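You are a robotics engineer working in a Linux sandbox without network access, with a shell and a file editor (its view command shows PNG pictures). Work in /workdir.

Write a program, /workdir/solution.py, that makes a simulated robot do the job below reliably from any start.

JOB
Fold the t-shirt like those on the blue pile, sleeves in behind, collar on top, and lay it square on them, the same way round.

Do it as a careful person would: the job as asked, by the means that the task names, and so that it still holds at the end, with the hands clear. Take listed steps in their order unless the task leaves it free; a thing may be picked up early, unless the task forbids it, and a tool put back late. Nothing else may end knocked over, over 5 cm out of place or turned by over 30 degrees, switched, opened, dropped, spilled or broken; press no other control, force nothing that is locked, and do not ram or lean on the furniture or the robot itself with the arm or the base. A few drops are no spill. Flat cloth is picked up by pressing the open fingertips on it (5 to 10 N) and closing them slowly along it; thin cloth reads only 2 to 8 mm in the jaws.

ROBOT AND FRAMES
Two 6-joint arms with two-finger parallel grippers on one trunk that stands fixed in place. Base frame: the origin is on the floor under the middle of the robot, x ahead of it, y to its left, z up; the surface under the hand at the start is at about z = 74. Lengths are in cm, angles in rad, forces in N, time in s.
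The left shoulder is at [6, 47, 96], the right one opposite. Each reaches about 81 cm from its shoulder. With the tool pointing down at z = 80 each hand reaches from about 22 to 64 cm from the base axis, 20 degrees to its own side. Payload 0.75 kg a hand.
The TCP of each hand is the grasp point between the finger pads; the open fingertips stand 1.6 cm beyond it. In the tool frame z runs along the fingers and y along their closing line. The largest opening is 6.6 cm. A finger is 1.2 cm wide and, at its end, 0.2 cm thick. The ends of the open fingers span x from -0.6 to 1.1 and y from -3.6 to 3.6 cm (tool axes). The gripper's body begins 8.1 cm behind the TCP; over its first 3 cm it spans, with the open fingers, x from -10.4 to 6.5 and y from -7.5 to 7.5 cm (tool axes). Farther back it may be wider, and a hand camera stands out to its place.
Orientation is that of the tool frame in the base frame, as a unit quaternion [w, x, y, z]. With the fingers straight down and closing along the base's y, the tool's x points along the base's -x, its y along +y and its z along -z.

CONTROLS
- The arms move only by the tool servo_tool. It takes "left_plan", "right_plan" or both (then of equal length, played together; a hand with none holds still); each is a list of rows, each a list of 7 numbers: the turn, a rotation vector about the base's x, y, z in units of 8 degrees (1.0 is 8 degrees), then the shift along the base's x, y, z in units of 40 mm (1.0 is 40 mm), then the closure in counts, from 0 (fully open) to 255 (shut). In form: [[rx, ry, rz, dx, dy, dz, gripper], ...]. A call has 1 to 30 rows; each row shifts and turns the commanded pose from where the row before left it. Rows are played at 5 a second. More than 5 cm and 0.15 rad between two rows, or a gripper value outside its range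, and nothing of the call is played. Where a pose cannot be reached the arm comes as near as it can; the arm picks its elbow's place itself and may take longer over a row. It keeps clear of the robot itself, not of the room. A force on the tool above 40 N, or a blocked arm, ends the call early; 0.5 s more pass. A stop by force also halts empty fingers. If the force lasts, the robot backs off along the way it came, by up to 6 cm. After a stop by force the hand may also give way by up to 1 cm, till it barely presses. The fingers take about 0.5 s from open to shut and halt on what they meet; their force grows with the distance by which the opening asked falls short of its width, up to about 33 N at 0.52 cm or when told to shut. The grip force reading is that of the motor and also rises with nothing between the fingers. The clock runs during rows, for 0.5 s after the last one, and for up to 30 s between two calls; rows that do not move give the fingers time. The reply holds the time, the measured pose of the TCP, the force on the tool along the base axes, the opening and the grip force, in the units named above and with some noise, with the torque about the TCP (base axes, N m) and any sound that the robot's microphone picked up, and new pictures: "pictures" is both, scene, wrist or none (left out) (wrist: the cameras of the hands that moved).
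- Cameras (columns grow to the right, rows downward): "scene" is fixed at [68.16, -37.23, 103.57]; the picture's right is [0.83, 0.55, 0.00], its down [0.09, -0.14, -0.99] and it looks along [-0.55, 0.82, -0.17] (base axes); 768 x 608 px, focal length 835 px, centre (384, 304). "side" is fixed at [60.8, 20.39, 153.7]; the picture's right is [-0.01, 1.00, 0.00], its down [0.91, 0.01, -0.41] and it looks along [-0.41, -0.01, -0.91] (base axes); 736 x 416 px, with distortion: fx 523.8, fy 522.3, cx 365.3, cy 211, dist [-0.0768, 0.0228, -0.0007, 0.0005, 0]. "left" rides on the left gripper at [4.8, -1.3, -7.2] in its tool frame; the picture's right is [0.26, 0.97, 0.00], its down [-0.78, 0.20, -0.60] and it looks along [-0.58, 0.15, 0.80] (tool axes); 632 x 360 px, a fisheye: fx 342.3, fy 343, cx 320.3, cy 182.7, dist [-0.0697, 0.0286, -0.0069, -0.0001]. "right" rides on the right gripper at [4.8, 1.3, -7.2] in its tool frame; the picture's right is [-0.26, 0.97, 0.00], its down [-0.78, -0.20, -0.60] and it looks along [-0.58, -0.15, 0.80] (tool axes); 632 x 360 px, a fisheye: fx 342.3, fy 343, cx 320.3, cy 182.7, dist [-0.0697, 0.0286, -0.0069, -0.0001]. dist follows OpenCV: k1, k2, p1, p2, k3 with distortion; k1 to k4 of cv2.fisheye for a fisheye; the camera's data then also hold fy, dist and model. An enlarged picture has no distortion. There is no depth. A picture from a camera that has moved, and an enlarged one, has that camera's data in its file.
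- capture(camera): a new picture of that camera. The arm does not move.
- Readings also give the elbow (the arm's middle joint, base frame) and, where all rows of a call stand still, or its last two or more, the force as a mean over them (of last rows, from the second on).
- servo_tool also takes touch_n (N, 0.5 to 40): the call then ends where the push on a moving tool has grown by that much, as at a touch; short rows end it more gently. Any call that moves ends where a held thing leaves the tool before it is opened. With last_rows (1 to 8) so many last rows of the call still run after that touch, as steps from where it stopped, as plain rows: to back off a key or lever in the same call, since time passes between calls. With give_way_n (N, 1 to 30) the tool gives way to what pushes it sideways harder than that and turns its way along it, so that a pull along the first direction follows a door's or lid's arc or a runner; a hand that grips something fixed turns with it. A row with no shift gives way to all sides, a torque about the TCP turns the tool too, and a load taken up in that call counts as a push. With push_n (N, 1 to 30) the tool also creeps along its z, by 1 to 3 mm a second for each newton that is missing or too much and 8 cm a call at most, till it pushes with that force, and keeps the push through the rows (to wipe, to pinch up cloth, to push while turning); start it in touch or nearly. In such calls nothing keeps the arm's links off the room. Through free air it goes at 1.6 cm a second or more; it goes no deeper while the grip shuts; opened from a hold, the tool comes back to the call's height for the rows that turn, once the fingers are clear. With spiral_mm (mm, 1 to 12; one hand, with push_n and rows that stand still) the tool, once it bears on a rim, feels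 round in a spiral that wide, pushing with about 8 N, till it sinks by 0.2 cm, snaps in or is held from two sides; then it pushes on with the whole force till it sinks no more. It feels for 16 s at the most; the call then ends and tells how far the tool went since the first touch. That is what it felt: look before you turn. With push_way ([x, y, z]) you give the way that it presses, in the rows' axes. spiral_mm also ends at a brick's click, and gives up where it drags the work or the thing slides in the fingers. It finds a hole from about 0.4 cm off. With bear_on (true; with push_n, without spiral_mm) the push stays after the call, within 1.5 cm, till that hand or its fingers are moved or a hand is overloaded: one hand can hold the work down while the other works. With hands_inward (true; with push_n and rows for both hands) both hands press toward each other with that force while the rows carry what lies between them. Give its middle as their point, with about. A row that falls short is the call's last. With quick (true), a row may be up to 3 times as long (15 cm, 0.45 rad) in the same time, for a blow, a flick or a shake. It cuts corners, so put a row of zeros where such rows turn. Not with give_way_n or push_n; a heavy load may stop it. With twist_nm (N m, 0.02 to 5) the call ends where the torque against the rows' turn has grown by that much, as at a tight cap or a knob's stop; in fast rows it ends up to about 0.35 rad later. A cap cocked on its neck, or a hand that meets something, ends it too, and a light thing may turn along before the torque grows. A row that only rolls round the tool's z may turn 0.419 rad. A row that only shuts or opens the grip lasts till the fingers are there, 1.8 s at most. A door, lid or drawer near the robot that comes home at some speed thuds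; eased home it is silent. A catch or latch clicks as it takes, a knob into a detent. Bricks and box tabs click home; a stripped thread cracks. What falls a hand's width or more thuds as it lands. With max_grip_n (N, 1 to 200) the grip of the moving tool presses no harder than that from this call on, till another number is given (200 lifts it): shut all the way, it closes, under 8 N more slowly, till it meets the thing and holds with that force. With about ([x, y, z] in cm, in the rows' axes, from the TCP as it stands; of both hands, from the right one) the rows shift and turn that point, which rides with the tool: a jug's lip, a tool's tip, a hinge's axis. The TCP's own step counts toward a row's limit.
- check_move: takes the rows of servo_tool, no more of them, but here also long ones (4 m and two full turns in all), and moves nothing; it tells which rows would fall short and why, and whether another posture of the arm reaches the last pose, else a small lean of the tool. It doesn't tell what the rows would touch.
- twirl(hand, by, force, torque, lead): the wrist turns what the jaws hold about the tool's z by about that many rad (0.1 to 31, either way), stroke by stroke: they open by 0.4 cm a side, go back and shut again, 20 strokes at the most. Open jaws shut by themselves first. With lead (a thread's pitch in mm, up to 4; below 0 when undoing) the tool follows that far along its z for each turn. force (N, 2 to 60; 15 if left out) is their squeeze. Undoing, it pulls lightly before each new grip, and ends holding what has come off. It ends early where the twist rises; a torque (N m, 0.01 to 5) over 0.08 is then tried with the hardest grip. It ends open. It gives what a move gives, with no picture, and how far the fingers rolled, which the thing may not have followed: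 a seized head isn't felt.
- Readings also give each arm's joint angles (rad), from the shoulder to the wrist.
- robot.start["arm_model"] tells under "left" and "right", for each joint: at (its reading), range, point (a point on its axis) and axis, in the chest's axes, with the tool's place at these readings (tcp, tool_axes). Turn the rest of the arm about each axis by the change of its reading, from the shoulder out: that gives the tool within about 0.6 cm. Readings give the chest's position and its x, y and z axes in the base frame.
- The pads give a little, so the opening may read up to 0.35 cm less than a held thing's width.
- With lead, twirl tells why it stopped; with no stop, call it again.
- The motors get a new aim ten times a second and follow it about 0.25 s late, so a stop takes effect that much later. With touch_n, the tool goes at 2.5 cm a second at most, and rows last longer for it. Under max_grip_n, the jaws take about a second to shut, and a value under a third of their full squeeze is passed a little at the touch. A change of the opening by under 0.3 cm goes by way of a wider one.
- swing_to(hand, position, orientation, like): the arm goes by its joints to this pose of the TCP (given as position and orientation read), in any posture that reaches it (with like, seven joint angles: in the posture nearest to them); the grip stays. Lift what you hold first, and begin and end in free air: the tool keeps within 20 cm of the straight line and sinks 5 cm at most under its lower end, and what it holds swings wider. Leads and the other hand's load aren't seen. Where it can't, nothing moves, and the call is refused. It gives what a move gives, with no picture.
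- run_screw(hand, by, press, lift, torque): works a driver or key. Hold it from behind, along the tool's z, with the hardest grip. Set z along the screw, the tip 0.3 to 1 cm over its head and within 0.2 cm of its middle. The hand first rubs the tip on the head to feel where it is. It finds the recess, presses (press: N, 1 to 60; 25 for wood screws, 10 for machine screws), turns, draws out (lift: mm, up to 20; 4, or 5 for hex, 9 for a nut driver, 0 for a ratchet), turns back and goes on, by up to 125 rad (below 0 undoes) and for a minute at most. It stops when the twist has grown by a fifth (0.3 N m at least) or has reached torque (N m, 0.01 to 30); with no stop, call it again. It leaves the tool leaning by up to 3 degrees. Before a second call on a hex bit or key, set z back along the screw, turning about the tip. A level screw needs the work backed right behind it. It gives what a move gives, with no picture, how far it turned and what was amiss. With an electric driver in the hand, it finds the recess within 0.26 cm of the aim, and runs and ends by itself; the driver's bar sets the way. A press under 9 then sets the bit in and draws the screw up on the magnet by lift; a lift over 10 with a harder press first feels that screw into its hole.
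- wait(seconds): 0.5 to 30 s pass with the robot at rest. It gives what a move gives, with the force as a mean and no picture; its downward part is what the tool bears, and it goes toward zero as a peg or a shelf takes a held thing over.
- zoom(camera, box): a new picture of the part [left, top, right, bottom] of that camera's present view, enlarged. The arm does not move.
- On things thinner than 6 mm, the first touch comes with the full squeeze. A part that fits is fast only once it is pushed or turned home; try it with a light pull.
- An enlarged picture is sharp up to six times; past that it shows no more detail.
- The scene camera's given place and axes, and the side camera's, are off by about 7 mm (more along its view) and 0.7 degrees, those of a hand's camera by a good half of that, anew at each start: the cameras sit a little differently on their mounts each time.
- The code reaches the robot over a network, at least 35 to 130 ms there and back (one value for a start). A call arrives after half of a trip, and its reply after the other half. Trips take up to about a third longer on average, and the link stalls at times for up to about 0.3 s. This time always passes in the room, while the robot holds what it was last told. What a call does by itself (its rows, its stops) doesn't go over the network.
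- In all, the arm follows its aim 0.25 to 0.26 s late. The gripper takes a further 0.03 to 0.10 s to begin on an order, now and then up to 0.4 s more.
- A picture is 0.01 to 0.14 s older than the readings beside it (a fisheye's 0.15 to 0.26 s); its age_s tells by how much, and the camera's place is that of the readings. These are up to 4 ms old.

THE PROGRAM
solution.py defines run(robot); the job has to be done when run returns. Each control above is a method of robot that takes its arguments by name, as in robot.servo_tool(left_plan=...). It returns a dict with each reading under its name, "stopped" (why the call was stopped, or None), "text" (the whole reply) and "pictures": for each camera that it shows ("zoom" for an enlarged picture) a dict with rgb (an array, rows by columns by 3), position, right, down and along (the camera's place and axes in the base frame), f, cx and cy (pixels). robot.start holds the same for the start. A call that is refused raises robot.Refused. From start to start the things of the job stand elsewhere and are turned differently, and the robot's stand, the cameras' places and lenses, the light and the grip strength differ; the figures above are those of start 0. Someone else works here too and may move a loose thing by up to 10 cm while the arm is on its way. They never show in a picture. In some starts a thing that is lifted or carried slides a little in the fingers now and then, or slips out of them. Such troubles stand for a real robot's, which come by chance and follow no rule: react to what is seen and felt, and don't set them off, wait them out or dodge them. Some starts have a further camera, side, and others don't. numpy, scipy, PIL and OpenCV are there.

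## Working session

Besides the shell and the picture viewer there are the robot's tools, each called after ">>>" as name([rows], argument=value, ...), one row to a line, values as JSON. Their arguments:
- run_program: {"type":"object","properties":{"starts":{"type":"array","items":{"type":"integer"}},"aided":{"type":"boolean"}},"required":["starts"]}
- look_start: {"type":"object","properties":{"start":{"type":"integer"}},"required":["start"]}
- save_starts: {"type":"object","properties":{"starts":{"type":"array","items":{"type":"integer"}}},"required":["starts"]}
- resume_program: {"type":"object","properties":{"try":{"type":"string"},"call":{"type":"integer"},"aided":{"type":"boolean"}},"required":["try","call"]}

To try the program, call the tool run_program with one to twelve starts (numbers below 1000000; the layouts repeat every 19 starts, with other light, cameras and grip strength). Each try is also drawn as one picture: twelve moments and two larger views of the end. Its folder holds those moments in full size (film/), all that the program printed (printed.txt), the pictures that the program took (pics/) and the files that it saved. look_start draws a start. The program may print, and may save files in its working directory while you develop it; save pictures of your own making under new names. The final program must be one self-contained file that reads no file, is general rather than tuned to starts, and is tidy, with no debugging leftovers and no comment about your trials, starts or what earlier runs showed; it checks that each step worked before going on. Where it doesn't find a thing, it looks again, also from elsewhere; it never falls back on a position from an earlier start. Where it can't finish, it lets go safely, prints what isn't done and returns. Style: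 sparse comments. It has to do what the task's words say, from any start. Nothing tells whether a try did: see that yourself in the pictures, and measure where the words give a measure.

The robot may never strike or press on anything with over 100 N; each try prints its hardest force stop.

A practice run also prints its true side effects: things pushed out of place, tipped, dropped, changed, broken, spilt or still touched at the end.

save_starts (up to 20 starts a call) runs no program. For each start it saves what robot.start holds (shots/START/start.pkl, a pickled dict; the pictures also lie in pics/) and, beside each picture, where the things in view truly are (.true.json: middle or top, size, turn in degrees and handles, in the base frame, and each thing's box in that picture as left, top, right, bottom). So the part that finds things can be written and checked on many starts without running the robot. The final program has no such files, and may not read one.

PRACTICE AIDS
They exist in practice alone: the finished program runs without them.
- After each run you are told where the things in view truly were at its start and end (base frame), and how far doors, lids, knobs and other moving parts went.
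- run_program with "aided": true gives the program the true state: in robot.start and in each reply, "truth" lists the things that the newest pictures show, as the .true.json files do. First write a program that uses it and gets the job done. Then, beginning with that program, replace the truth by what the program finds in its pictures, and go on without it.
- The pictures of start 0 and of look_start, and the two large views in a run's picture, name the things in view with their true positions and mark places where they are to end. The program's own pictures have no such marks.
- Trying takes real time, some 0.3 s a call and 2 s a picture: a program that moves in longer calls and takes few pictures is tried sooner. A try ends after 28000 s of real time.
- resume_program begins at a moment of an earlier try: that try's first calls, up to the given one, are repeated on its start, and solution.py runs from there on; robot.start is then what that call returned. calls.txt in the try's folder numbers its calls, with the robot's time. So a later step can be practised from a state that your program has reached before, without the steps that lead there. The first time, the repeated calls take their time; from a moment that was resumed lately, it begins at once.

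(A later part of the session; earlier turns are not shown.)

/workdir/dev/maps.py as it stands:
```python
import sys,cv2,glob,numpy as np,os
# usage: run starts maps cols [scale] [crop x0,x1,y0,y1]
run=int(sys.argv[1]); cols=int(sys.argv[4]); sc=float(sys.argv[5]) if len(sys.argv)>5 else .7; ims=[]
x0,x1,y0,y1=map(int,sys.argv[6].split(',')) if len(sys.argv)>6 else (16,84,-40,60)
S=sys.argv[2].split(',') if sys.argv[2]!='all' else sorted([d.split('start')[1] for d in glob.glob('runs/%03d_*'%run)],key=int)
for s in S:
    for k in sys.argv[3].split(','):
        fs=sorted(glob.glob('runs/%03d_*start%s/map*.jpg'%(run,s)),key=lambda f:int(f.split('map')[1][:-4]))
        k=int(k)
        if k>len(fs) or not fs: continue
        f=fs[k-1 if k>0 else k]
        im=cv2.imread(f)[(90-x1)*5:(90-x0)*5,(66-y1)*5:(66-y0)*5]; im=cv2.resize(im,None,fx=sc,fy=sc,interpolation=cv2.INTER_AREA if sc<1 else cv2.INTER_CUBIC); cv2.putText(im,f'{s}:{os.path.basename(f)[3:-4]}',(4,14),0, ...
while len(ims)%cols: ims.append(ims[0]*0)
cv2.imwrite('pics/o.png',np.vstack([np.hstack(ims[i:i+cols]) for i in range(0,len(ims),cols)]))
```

>>> run_program(starts=[18,16,13,7,1,8,5,17,12,2,3,0], aided=true)

```text
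start 18: the program ran to its end; ended at 154 s after 145 calls; force stops 1, the hardest at 40 N; side effects: shop pile was pushed out of place; shop tee is still touched; picture: runs/011_start18/film.png
truly, at the start (base frame, cm): blue work t-shirt middle [47.7, 16.0, 74.7], its own corners (two of the hem, then the upper outer ends) [[47.0, 26.7, 76.7], [27.5, 41.7, 74.2], [42.6, 6.2, 77.1], [62.6, -1.5, 76.2]], the middle of its top edge [48.5, -14.0, 74.2], 67% lying open
truly, at the end (base frame, cm): blue work t-shirt middle [42.7, 20.7, 75.8], its own corners (two of the hem, then the upper outer ends) [[31.3, 5.7, 74.2], [37.2, 45.1, 75.1], [37.8, 43.7, 75.5], [46.3, 4.3, 74.6]], the middle of its top edge [27.0, 16.6, 75.2], 39% lying open; folded blue t-shirt middle [48.8, -27.0, 76.9], turned -138.0 degrees; folded blue t-shirt middle [47.8, -27.3, 74.9], turned -139.0 degrees
truly, parts that move: mailer left inner wall turns from 90 (shut) to 0 (open) degrees: -0 at the start, -0 to -0 on the way, -0 at the end; mailer left wall top turns from 90 (shut) to 0 (open) degrees: -0 at the start, -0 to -0 on the way, -0 at the end; mailer left outer wall turns from 90 (shut) to 0 (open) degrees: -0 at the start, -0 to -0 on the way, -0 at the end; mailer left front ear turns from 90 (shut) to 0 (open) degrees: -0 at the start, -0 to -0 on the way, -0 at the end; mailer left back ear turns from 90 (shut) to 0 (open) degrees: 0 at the start, 0 to 0 on the way, 0 at the end; mailer back wall turns from 90 (shut) to 0 (open) degrees: -0 at the start, -0 to -0 on the way, -0 at the end; mailer front wall turns from 90 (shut) to 0 (open) degrees: 0 at the start, 0 to 0 on the way, 0 at the end
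Not done: a move was cut short: stopped in row 4 (left hand): the force on the tool passed its limit at 40 N (the readings are from after the stop); the commanded pose is now the measured one

start 16: the program ran to its end; ended at 55 s after 57 calls; force stops 0; side effects: shop tee is still touched; picture: runs/011_start16/film.png
truly, at the start (base frame, cm): blue work t-shirt middle [46.4, 13.5, 74.7], its own corners (two of the hem, then the upper outer ends) [[45.2, 24.2, 76.7], [25.1, 38.3, 74.2], [41.7, 3.5, 77.1], [62.0, -3.3, 76.2]], the middle of its top edge [48.5, -16.4, 74.2], 68% lying open
truly, at the end (base frame, cm): blue work t-shirt middle [45.3, 11.9, 74.7], its own corners (two of the hem, then the upper outer ends) [[44.8, 23.8, 76.6], [24.6, 38.2, 74.2], [21.5, -13.2, 75.3], [62.0, -3.4, 76.2]], the middle of its top edge [48.7, -16.4, 74.2], 71% lying open; folded blue t-shirt middle [51.6, -43.5, 76.9], turned -86.0 degrees; folded blue t-shirt middle [52.1, -44.0, 74.9], turned -89.0 degrees
Not done: the print of a shirt is not to be seen

start 13: the program ran to its end; ended at 279 s after 222 calls; force stops 0; side effects: none; picture: runs/011_start13/film.png
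truly, at the start (base frame, cm): blue work t-shirt middle [45.2, 13.7, 74.7], its own corners (two of the hem, then the upper outer ends) [[44.3, 24.4, 76.7], [24.6, 39.0, 74.2], [40.3, 3.8, 77.1], [60.4, -3.5, 76.2]], the middle of its top edge [46.6, -16.3, 74.2], 67% lying open
truly, at the end (base frame, cm): blue work t-shirt middle [40.1, -48.8, 79.7], its own corners (two of the hem, then the upper outer ends) [[37.8, -47.9, 79.3], [25.4, -43.8, 76.1], [47.4, -44.5, 78.0], [51.2, -49.7, 79.4]], the middle of its top edge [60.2, -48.0, 78.1], 27% lying open; folded blue t-shirt middle [45.4, -48.5, 76.9], turned -81.0 degrees; folded blue t-shirt middle [46.1, -47.6, 74.9], turned -84.0 degrees
truly, parts that move: mailer left inner wall turns from 90 (shut) to 0 (open) degrees: -0 at the start, -0 to -0 on the way, -0 at the end; mailer left lid wing turns from 90 (shut) to 0 (open) degrees: 0 at the start, 0 to 0 on the way, 0 at the end; mailer left front ear turns from 90 (shut) to 0 (open) degrees: -0 at the start, -0 to -0 on the way, -0 at the end
Not done: the pile did not slide to its place

start 7: the program ran to its end; ended at 229 s after 195 calls; force stops 0; side effects: shop pile was pushed out of place; picture: runs/011_start7/film.png
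truly, at the start (base frame, cm): blue work t-shirt middle [46.6, 12.0, 74.7], its own corners (two of the hem, then the upper outer ends) [[48.1, 22.6, 76.7], [32.3, 41.4, 74.2], [39.5, 3.5, 77.1], [57.4, -8.2, 76.2]], the middle of its top edge [41.0, -17.5, 74.2], 67% lying open
truly, at the end (base frame, cm): blue work t-shirt middle [60.9, -40.8, 79.7], its own corners (two of the hem, then the upper outer ends) [[65.2, -55.7, 78.1], [72.1, -39.6, 78.1], [63.8, -42.3, 78.0], [62.6, -47.0, 79.0]], the middle of its top edge [56.9, -58.2, 78.2], 24% lying open; folded blue t-shirt middle [62.0, -40.0, 76.9], turned -179.0 degrees
truly, parts that move: mailer left inner wall turns from 90 (shut) to 0 (open) degrees: -0 at the start, -0 to -0 on the way, -0 at the end; mailer left wall top turns from 90 (shut) to 0 (open) degrees: -0 at the start, -0 to -0 on the way, -0 at the end; mailer left outer wall turns from 90 (shut) to 0 (open) degrees: -0 at the start, -0 to -0 on the way, -0 at the end; mailer left front ear turns from 90 (shut) to 0 (open) degrees: -0 at the start, -0 to -0 on the way, -0 at the end; mailer lid turns from 90 (shut) to 0 (open) degrees: -0 at the start, -0 to -0 on the way, -0 at the end
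Not done: a place that is needed lies out of reach

start 1: the program ran to its end; ended at 51 s after 59 calls; force stops 0; side effects: shop tee is still touched; picture: runs/011_start1/film.png
truly, at the start (base frame, cm): blue work t-shirt middle [51.6, 13.2, 74.7], its own corners (two of the hem, then the upper outer ends) [[51.1, 23.9, 76.7], [31.9, 39.3, 74.2], [46.3, 3.5, 77.1], [66.1, -4.6, 76.2]], the middle of its top edge [51.7, -16.8, 74.2], 67% lying open
truly, at the end (base frame, cm): blue work t-shirt middle [47.2, 11.2, 74.5], its own corners (two of the hem, then the upper outer ends) [[49.2, 22.4, 76.6], [31.8, 40.0, 74.2], [22.4, -6.1, 68.1], [60.9, -7.5, 76.1]], the middle of its top edge [44.7, -17.9, 74.2], 71% lying open; folded blue t-shirt middle [52.7, -42.7, 74.9], turned -103.0 degrees; folded blue t-shirt middle [52.5, -41.9, 76.9], turned -101.0 degrees
Not done: the print of a shirt is not to be seen

start 8: the program ran to its end; ended at 189 s after 185 calls; force stops 0; side effects: none; picture: runs/011_start8/film.png
truly, at the start (base frame, cm): blue work t-shirt middle [49.6, 12.6, 74.7], its own corners (two of the hem, then the upper outer ends) [[48.9, 23.3, 76.7], [29.5, 38.3, 74.2], [44.5, 2.8, 77.1], [64.4, -4.9, 76.2]], the middle of its top edge [50.3, -17.4, 74.2], 67% lying open
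truly, at the end (base frame, cm): blue work t-shirt middle [41.3, -42.3, 79.3], its own corners (two of the hem, then the upper outer ends) [[54.5, -32.9, 78.4], [50.6, -39.0, 78.1], [45.3, -38.7, 78.0], [45.6, -47.5, 80.1]], the middle of its top edge [57.5, -46.2, 79.3], 26% lying open; folded blue t-shirt middle [43.0, -42.3, 76.9], turned -102.0 degrees; folded blue t-shirt middle [43.6, -42.2, 74.9], turned -105.0 degrees
truly, parts that move: mailer left inner wall turns from 90 (shut) to 0 (open) degrees: -0 at the start, -0 to -0 on the way, -0 at the end; mailer left front ear turns from 90 (shut) to 0 (open) degrees: -0 at the start, -0 to -0 on the way, -0 at the end

start 5: the program ran to its end; ended at 200 s after 177 calls; force stops 0; side effects: none; picture: runs/011_start5/film.png
truly, at the start (base frame, cm): blue work t-shirt middle [47.9, 11.4, 74.7], its own corners (two of the hem, then the upper outer ends) [[49.0, 22.1, 76.7], [32.5, 40.2, 74.2], [41.1, 2.6, 77.1], [59.4, -8.5, 76.2]], the middle of its top edge [43.3, -18.3, 74.2], 67% lying open; folded blue t-shirt middle [44.9, -42.0, 76.9], turned -105.0 degrees; folded blue t-shirt middle [44.9, -42.3, 74.9], turned -107.0 degrees
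truly, at the end (base frame, cm): blue work t-shirt middle [41.6, -42.4, 79.4], its own corners (two of the hem, then the upper outer ends) [[59.4, -32.1, 78.1], [51.0, -37.7, 78.1], [50.9, -40.5, 78.8], [45.8, -45.6, 80.8]], the middle of its top edge [58.7, -45.4, 78.4], 26% lying open; folded blue t-shirt middle [43.2, -42.0, 76.9], turned -102.0 degrees; folded blue t-shirt middle [43.8, -42.0, 74.9], turned -105.0 degrees
truly, parts that move: mailer left inner wall turns from 90 (shut) to 0 (open) degrees: -0 at the start, -0 to -0 on the way, -0 at the end; mailer left wall top turns from 90 (shut) to 0 (open) degrees: -0 at the start, -0 to -0 on the way, -0 at the end; mailer left outer wall turns from 90 (shut) to 0 (open) degrees: -0 at the start, -0 to -0 on the way, -0 at the end; mailer left front ear turns from 90 (shut) to 0 (open) degrees: -0 at the start, -0 to -0 on the way, -0 at the end

start 17: the program ran to its end; ended at 176 s after 164 calls; force stops 0; side effects: none; picture: runs/011_start17/film.png
truly, at the start (base frame, cm): blue work t-shirt middle [47.7, 14.4, 74.7], its own corners (two of the hem, then the upper outer ends) [[49.4, 25.0, 76.7], [33.9, 44.1, 74.2], [40.4, 6.0, 77.1], [58.1, -6.0, 76.2]], the middle of its top edge [41.5, -15.0, 74.2], 67% lying open; folded blue t-shirt middle [43.5, -45.7, 76.9], turned -77.0 degrees
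truly, at the end (base frame, cm): blue work t-shirt middle [42.1, -45.9, 79.5], its own corners (two of the hem, then the upper outer ends) [[49.7, -36.0, 78.6], [52.5, -38.5, 78.1], [48.1, -40.9, 78.0], [46.4, -49.3, 79.8]], the middle of its top edge [58.8, -42.5, 78.1], 25% lying open; folded blue t-shirt middle [43.3, -45.1, 76.9], turned -76.0 degrees; folded blue t-shirt middle [43.4, -44.7, 74.9], turned -78.0 degrees
truly, parts that move: mailer left inner wall turns from 90 (shut) to 0 (open) degrees: -0 at the start, -0 to -0 on the way, -0 at the end; mailer left wall top turns from 90 (shut) to 0 (open) degrees: -0 at the start, -0 to -0 on the way, -0 at the end; mailer left outer wall turns from 90 (shut) to 0 (open) degrees: -0 at the start, -0 to -0 on the way, -0 at the end; mailer left front ear turns from 90 (shut) to 0 (open) degrees: -0 at the start, -0 to -0 on the way, -0 at the end

start 12: the program ran to its end; ended at 268 s after 219 calls; force stops 0; side effects: none; picture: runs/011_start12/film.png
truly, at the start (base frame, cm): blue work t-shirt middle [47.5, 13.4, 74.7], its own corners (two of the hem, then the upper outer ends) [[49.2, 24.0, 76.7], [33.7, 43.1, 74.2], [40.2, 5.0, 77.1], [57.9, -7.0, 76.2]], the middle of its top edge [41.3, -16.0, 74.2], 68% lying open
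truly, at the end (base frame, cm): blue work t-shirt middle [45.5, -49.9, 79.6], its own corners (two of the hem, then the upper outer ends) [[63.4, -40.5, 78.5], [56.3, -47.0, 78.1], [48.4, -46.6, 78.6], [50.1, -54.5, 80.1]], the middle of its top edge [62.9, -51.1, 78.4], 26% lying open; folded blue t-shirt middle [46.9, -48.5, 76.9], turned -92.0 degrees; folded blue t-shirt middle [47.1, -49.1, 74.9], turned -93.0 degrees
truly, parts that move: mailer left inner wall turns from 90 (shut) to 0 (open) degrees: -0 at the start, -0 to -0 on the way, -0 at the end; mailer left outer wall turns from 90 (shut) to 0 (open) degrees: -0 at the start, -0 to -0 on the way, -0 at the end; mailer left front ear turns from 90 (shut) to 0 (open) degrees: -0 at the start, -0 to -0 on the way, -0 at the end; mailer lid turns from 90 (shut) to 0 (open) degrees: -0 at the start, -0 to -0 on the way, -0 at the end; mailer back wall turns from 90 (shut) to 0 (open) degrees: -0 at the start, -0 to -0 on the way, -0 at the end; mailer left wall top turns from 90 (shut) to 0 (open) degrees: -0 at the start, -0 to -0 on the way, -0 at the end
Not done: the pile did not slide to its place

start 2: the program ran to its end; ended at 262 s after 229 calls; force stops 0; side effects: none; picture: runs/011_start2/film.png
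truly, at the start (base frame, cm): blue work t-shirt middle [47.2, 14.1, 74.7], its own corners (two of the hem, then the upper outer ends) [[46.3, 24.8, 76.7], [26.6, 39.4, 74.2], [42.3, 4.2, 77.1], [62.4, -3.1, 76.2]], the middle of its top edge [48.6, -15.9, 74.2], 67% lying open; folded blue t-shirt middle [50.6, -40.5, 76.9], turned -81.0 degrees; folded blue t-shirt middle [51.0, -40.3, 74.9], turned -83.0 degrees
truly, at the end (base frame, cm): blue work t-shirt middle [45.8, -44.0, 79.9], its own corners (two of the hem, then the upper outer ends) [[47.3, -47.9, 80.2], [31.9, -38.4, 76.3], [54.8, -39.3, 78.0], [50.0, -46.7, 81.0]], the middle of its top edge [67.1, -43.9, 78.1], 28% lying open; folded blue t-shirt middle [51.4, -43.2, 76.9], turned -86.0 degrees; folded blue t-shirt middle [51.9, -43.0, 74.9], turned -90.0 degrees
truly, parts that move: mailer left inner wall turns from 90 (shut) to 0 (open) degrees: -0 at the start, -0 to -0 on the way, -0 at the end; mailer left lid wing turns from 90 (shut) to 0 (open) degrees: 0 at the start, 0 to 0 on the way, 0 at the end; mailer left front ear turns from 90 (shut) to 0 (open) degrees: -0 at the start, -0 to -0 on the way, -0 at the end; mailer lid turns from 90 (shut) to 0 (open) degrees: -0 at the start, -0 to -0 on the way, -0 at the end; mailer back wall turns from 90 (shut) to 0 (open) degrees: -0 at the start, -0 to -0 on the way, -0 at the end
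Not done: the pile did not slide to its place

start 3: the program ran to its end; ended at 50 s after 59 calls; force stops 0; side effects: shop tee is still touched; picture: runs/011_start3/film.png
truly, at the start (base frame, cm): blue work t-shirt middle [51.9, 12.0, 74.7], its own corners (two of the hem, then the upper outer ends) [[50.5, 22.6, 76.7], [30.2, 36.4, 74.2], [47.4, 1.9, 77.1], [67.8, -4.5, 76.2]], the middle of its top edge [54.6, -17.9, 74.2], 67% lying open
truly, at the end (base frame, cm): blue work t-shirt middle [48.2, 10.8, 74.7], its own corners (two of the hem, then the upper outer ends) [[49.5, 21.9, 76.3], [29.9, 36.6, 74.2], [23.0, -8.8, 76.9], [63.7, -6.0, 76.1]], the middle of its top edge [48.6, -18.0, 74.2], 72% lying open; folded blue t-shirt middle [42.6, -43.8, 76.9], turned -98.0 degrees; folded blue t-shirt middle [43.0, -44.9, 74.9], turned -101.0 degrees
Not done: the print of a shirt is not to be seen

start 0: the program ran to its end; ended at 220 s after 193 calls; force stops 0; side effects: none; picture: runs/011_start0/film.png
truly, at the start (base frame, cm): blue work t-shirt middle [47.1, 19.2, 74.7], its own corners (two of the hem, then the upper outer ends) [[48.1, 29.9, 76.7], [31.4, 47.8, 74.2], [40.4, 10.3, 77.1], [58.8, -0.5, 76.2]], the middle of its top edge [42.9, -10.5, 74.2], 67% lying open
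truly, at the end (base frame, cm): blue work t-shirt middle [38.8, -42.4, 79.4], its own corners (two of the hem, then the upper outer ends) [[31.9, -49.7, 78.9], [34.2, -30.3, 78.1], [46.6, -39.1, 78.0], [48.5, -44.5, 78.7]], the middle of its top edge [60.2, -48.0, 78.1], 29% lying open; folded blue t-shirt middle [45.1, -41.5, 76.9], turned -101.0 degrees; folded blue t-shirt middle [45.7, -41.5, 74.9], turned -103.0 degrees
truly, parts that move: mailer left inner wall turns from 90 (shut) to 0 (open) degrees: -0 at the start, -0 to -0 on the way, -0 at the end; mailer left wall top turns from 90 (shut) to 0 (open) degrees: -0 at the start, -0 to -0 on the way, -0 at the end; mailer left outer wall turns from 90 (shut) to 0 (open) degrees: -0 at the start, -0 to -0 on the way, -0 at the end; mailer left front ear turns from 90 (shut) to 0 (open) degrees: -0 at the start, -0 to -0 on the way, -0 at the end; mailer left back ear turns from 90 (shut) to 0 (open) degrees: 0 at the start, 0 to 0 on the way, 0 at the end; mailer left lid wing turns from 90 (shut) to 0 (open) degrees: 0 at the start, 0 to 0 on the way, 0 at the end
```

```bash
cd /workdir; python dev/maps.py 11 8,5,17,12,7,13,2,0 -1 4 1.7 18,76,-70,-20
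```

```text
(no output)
```

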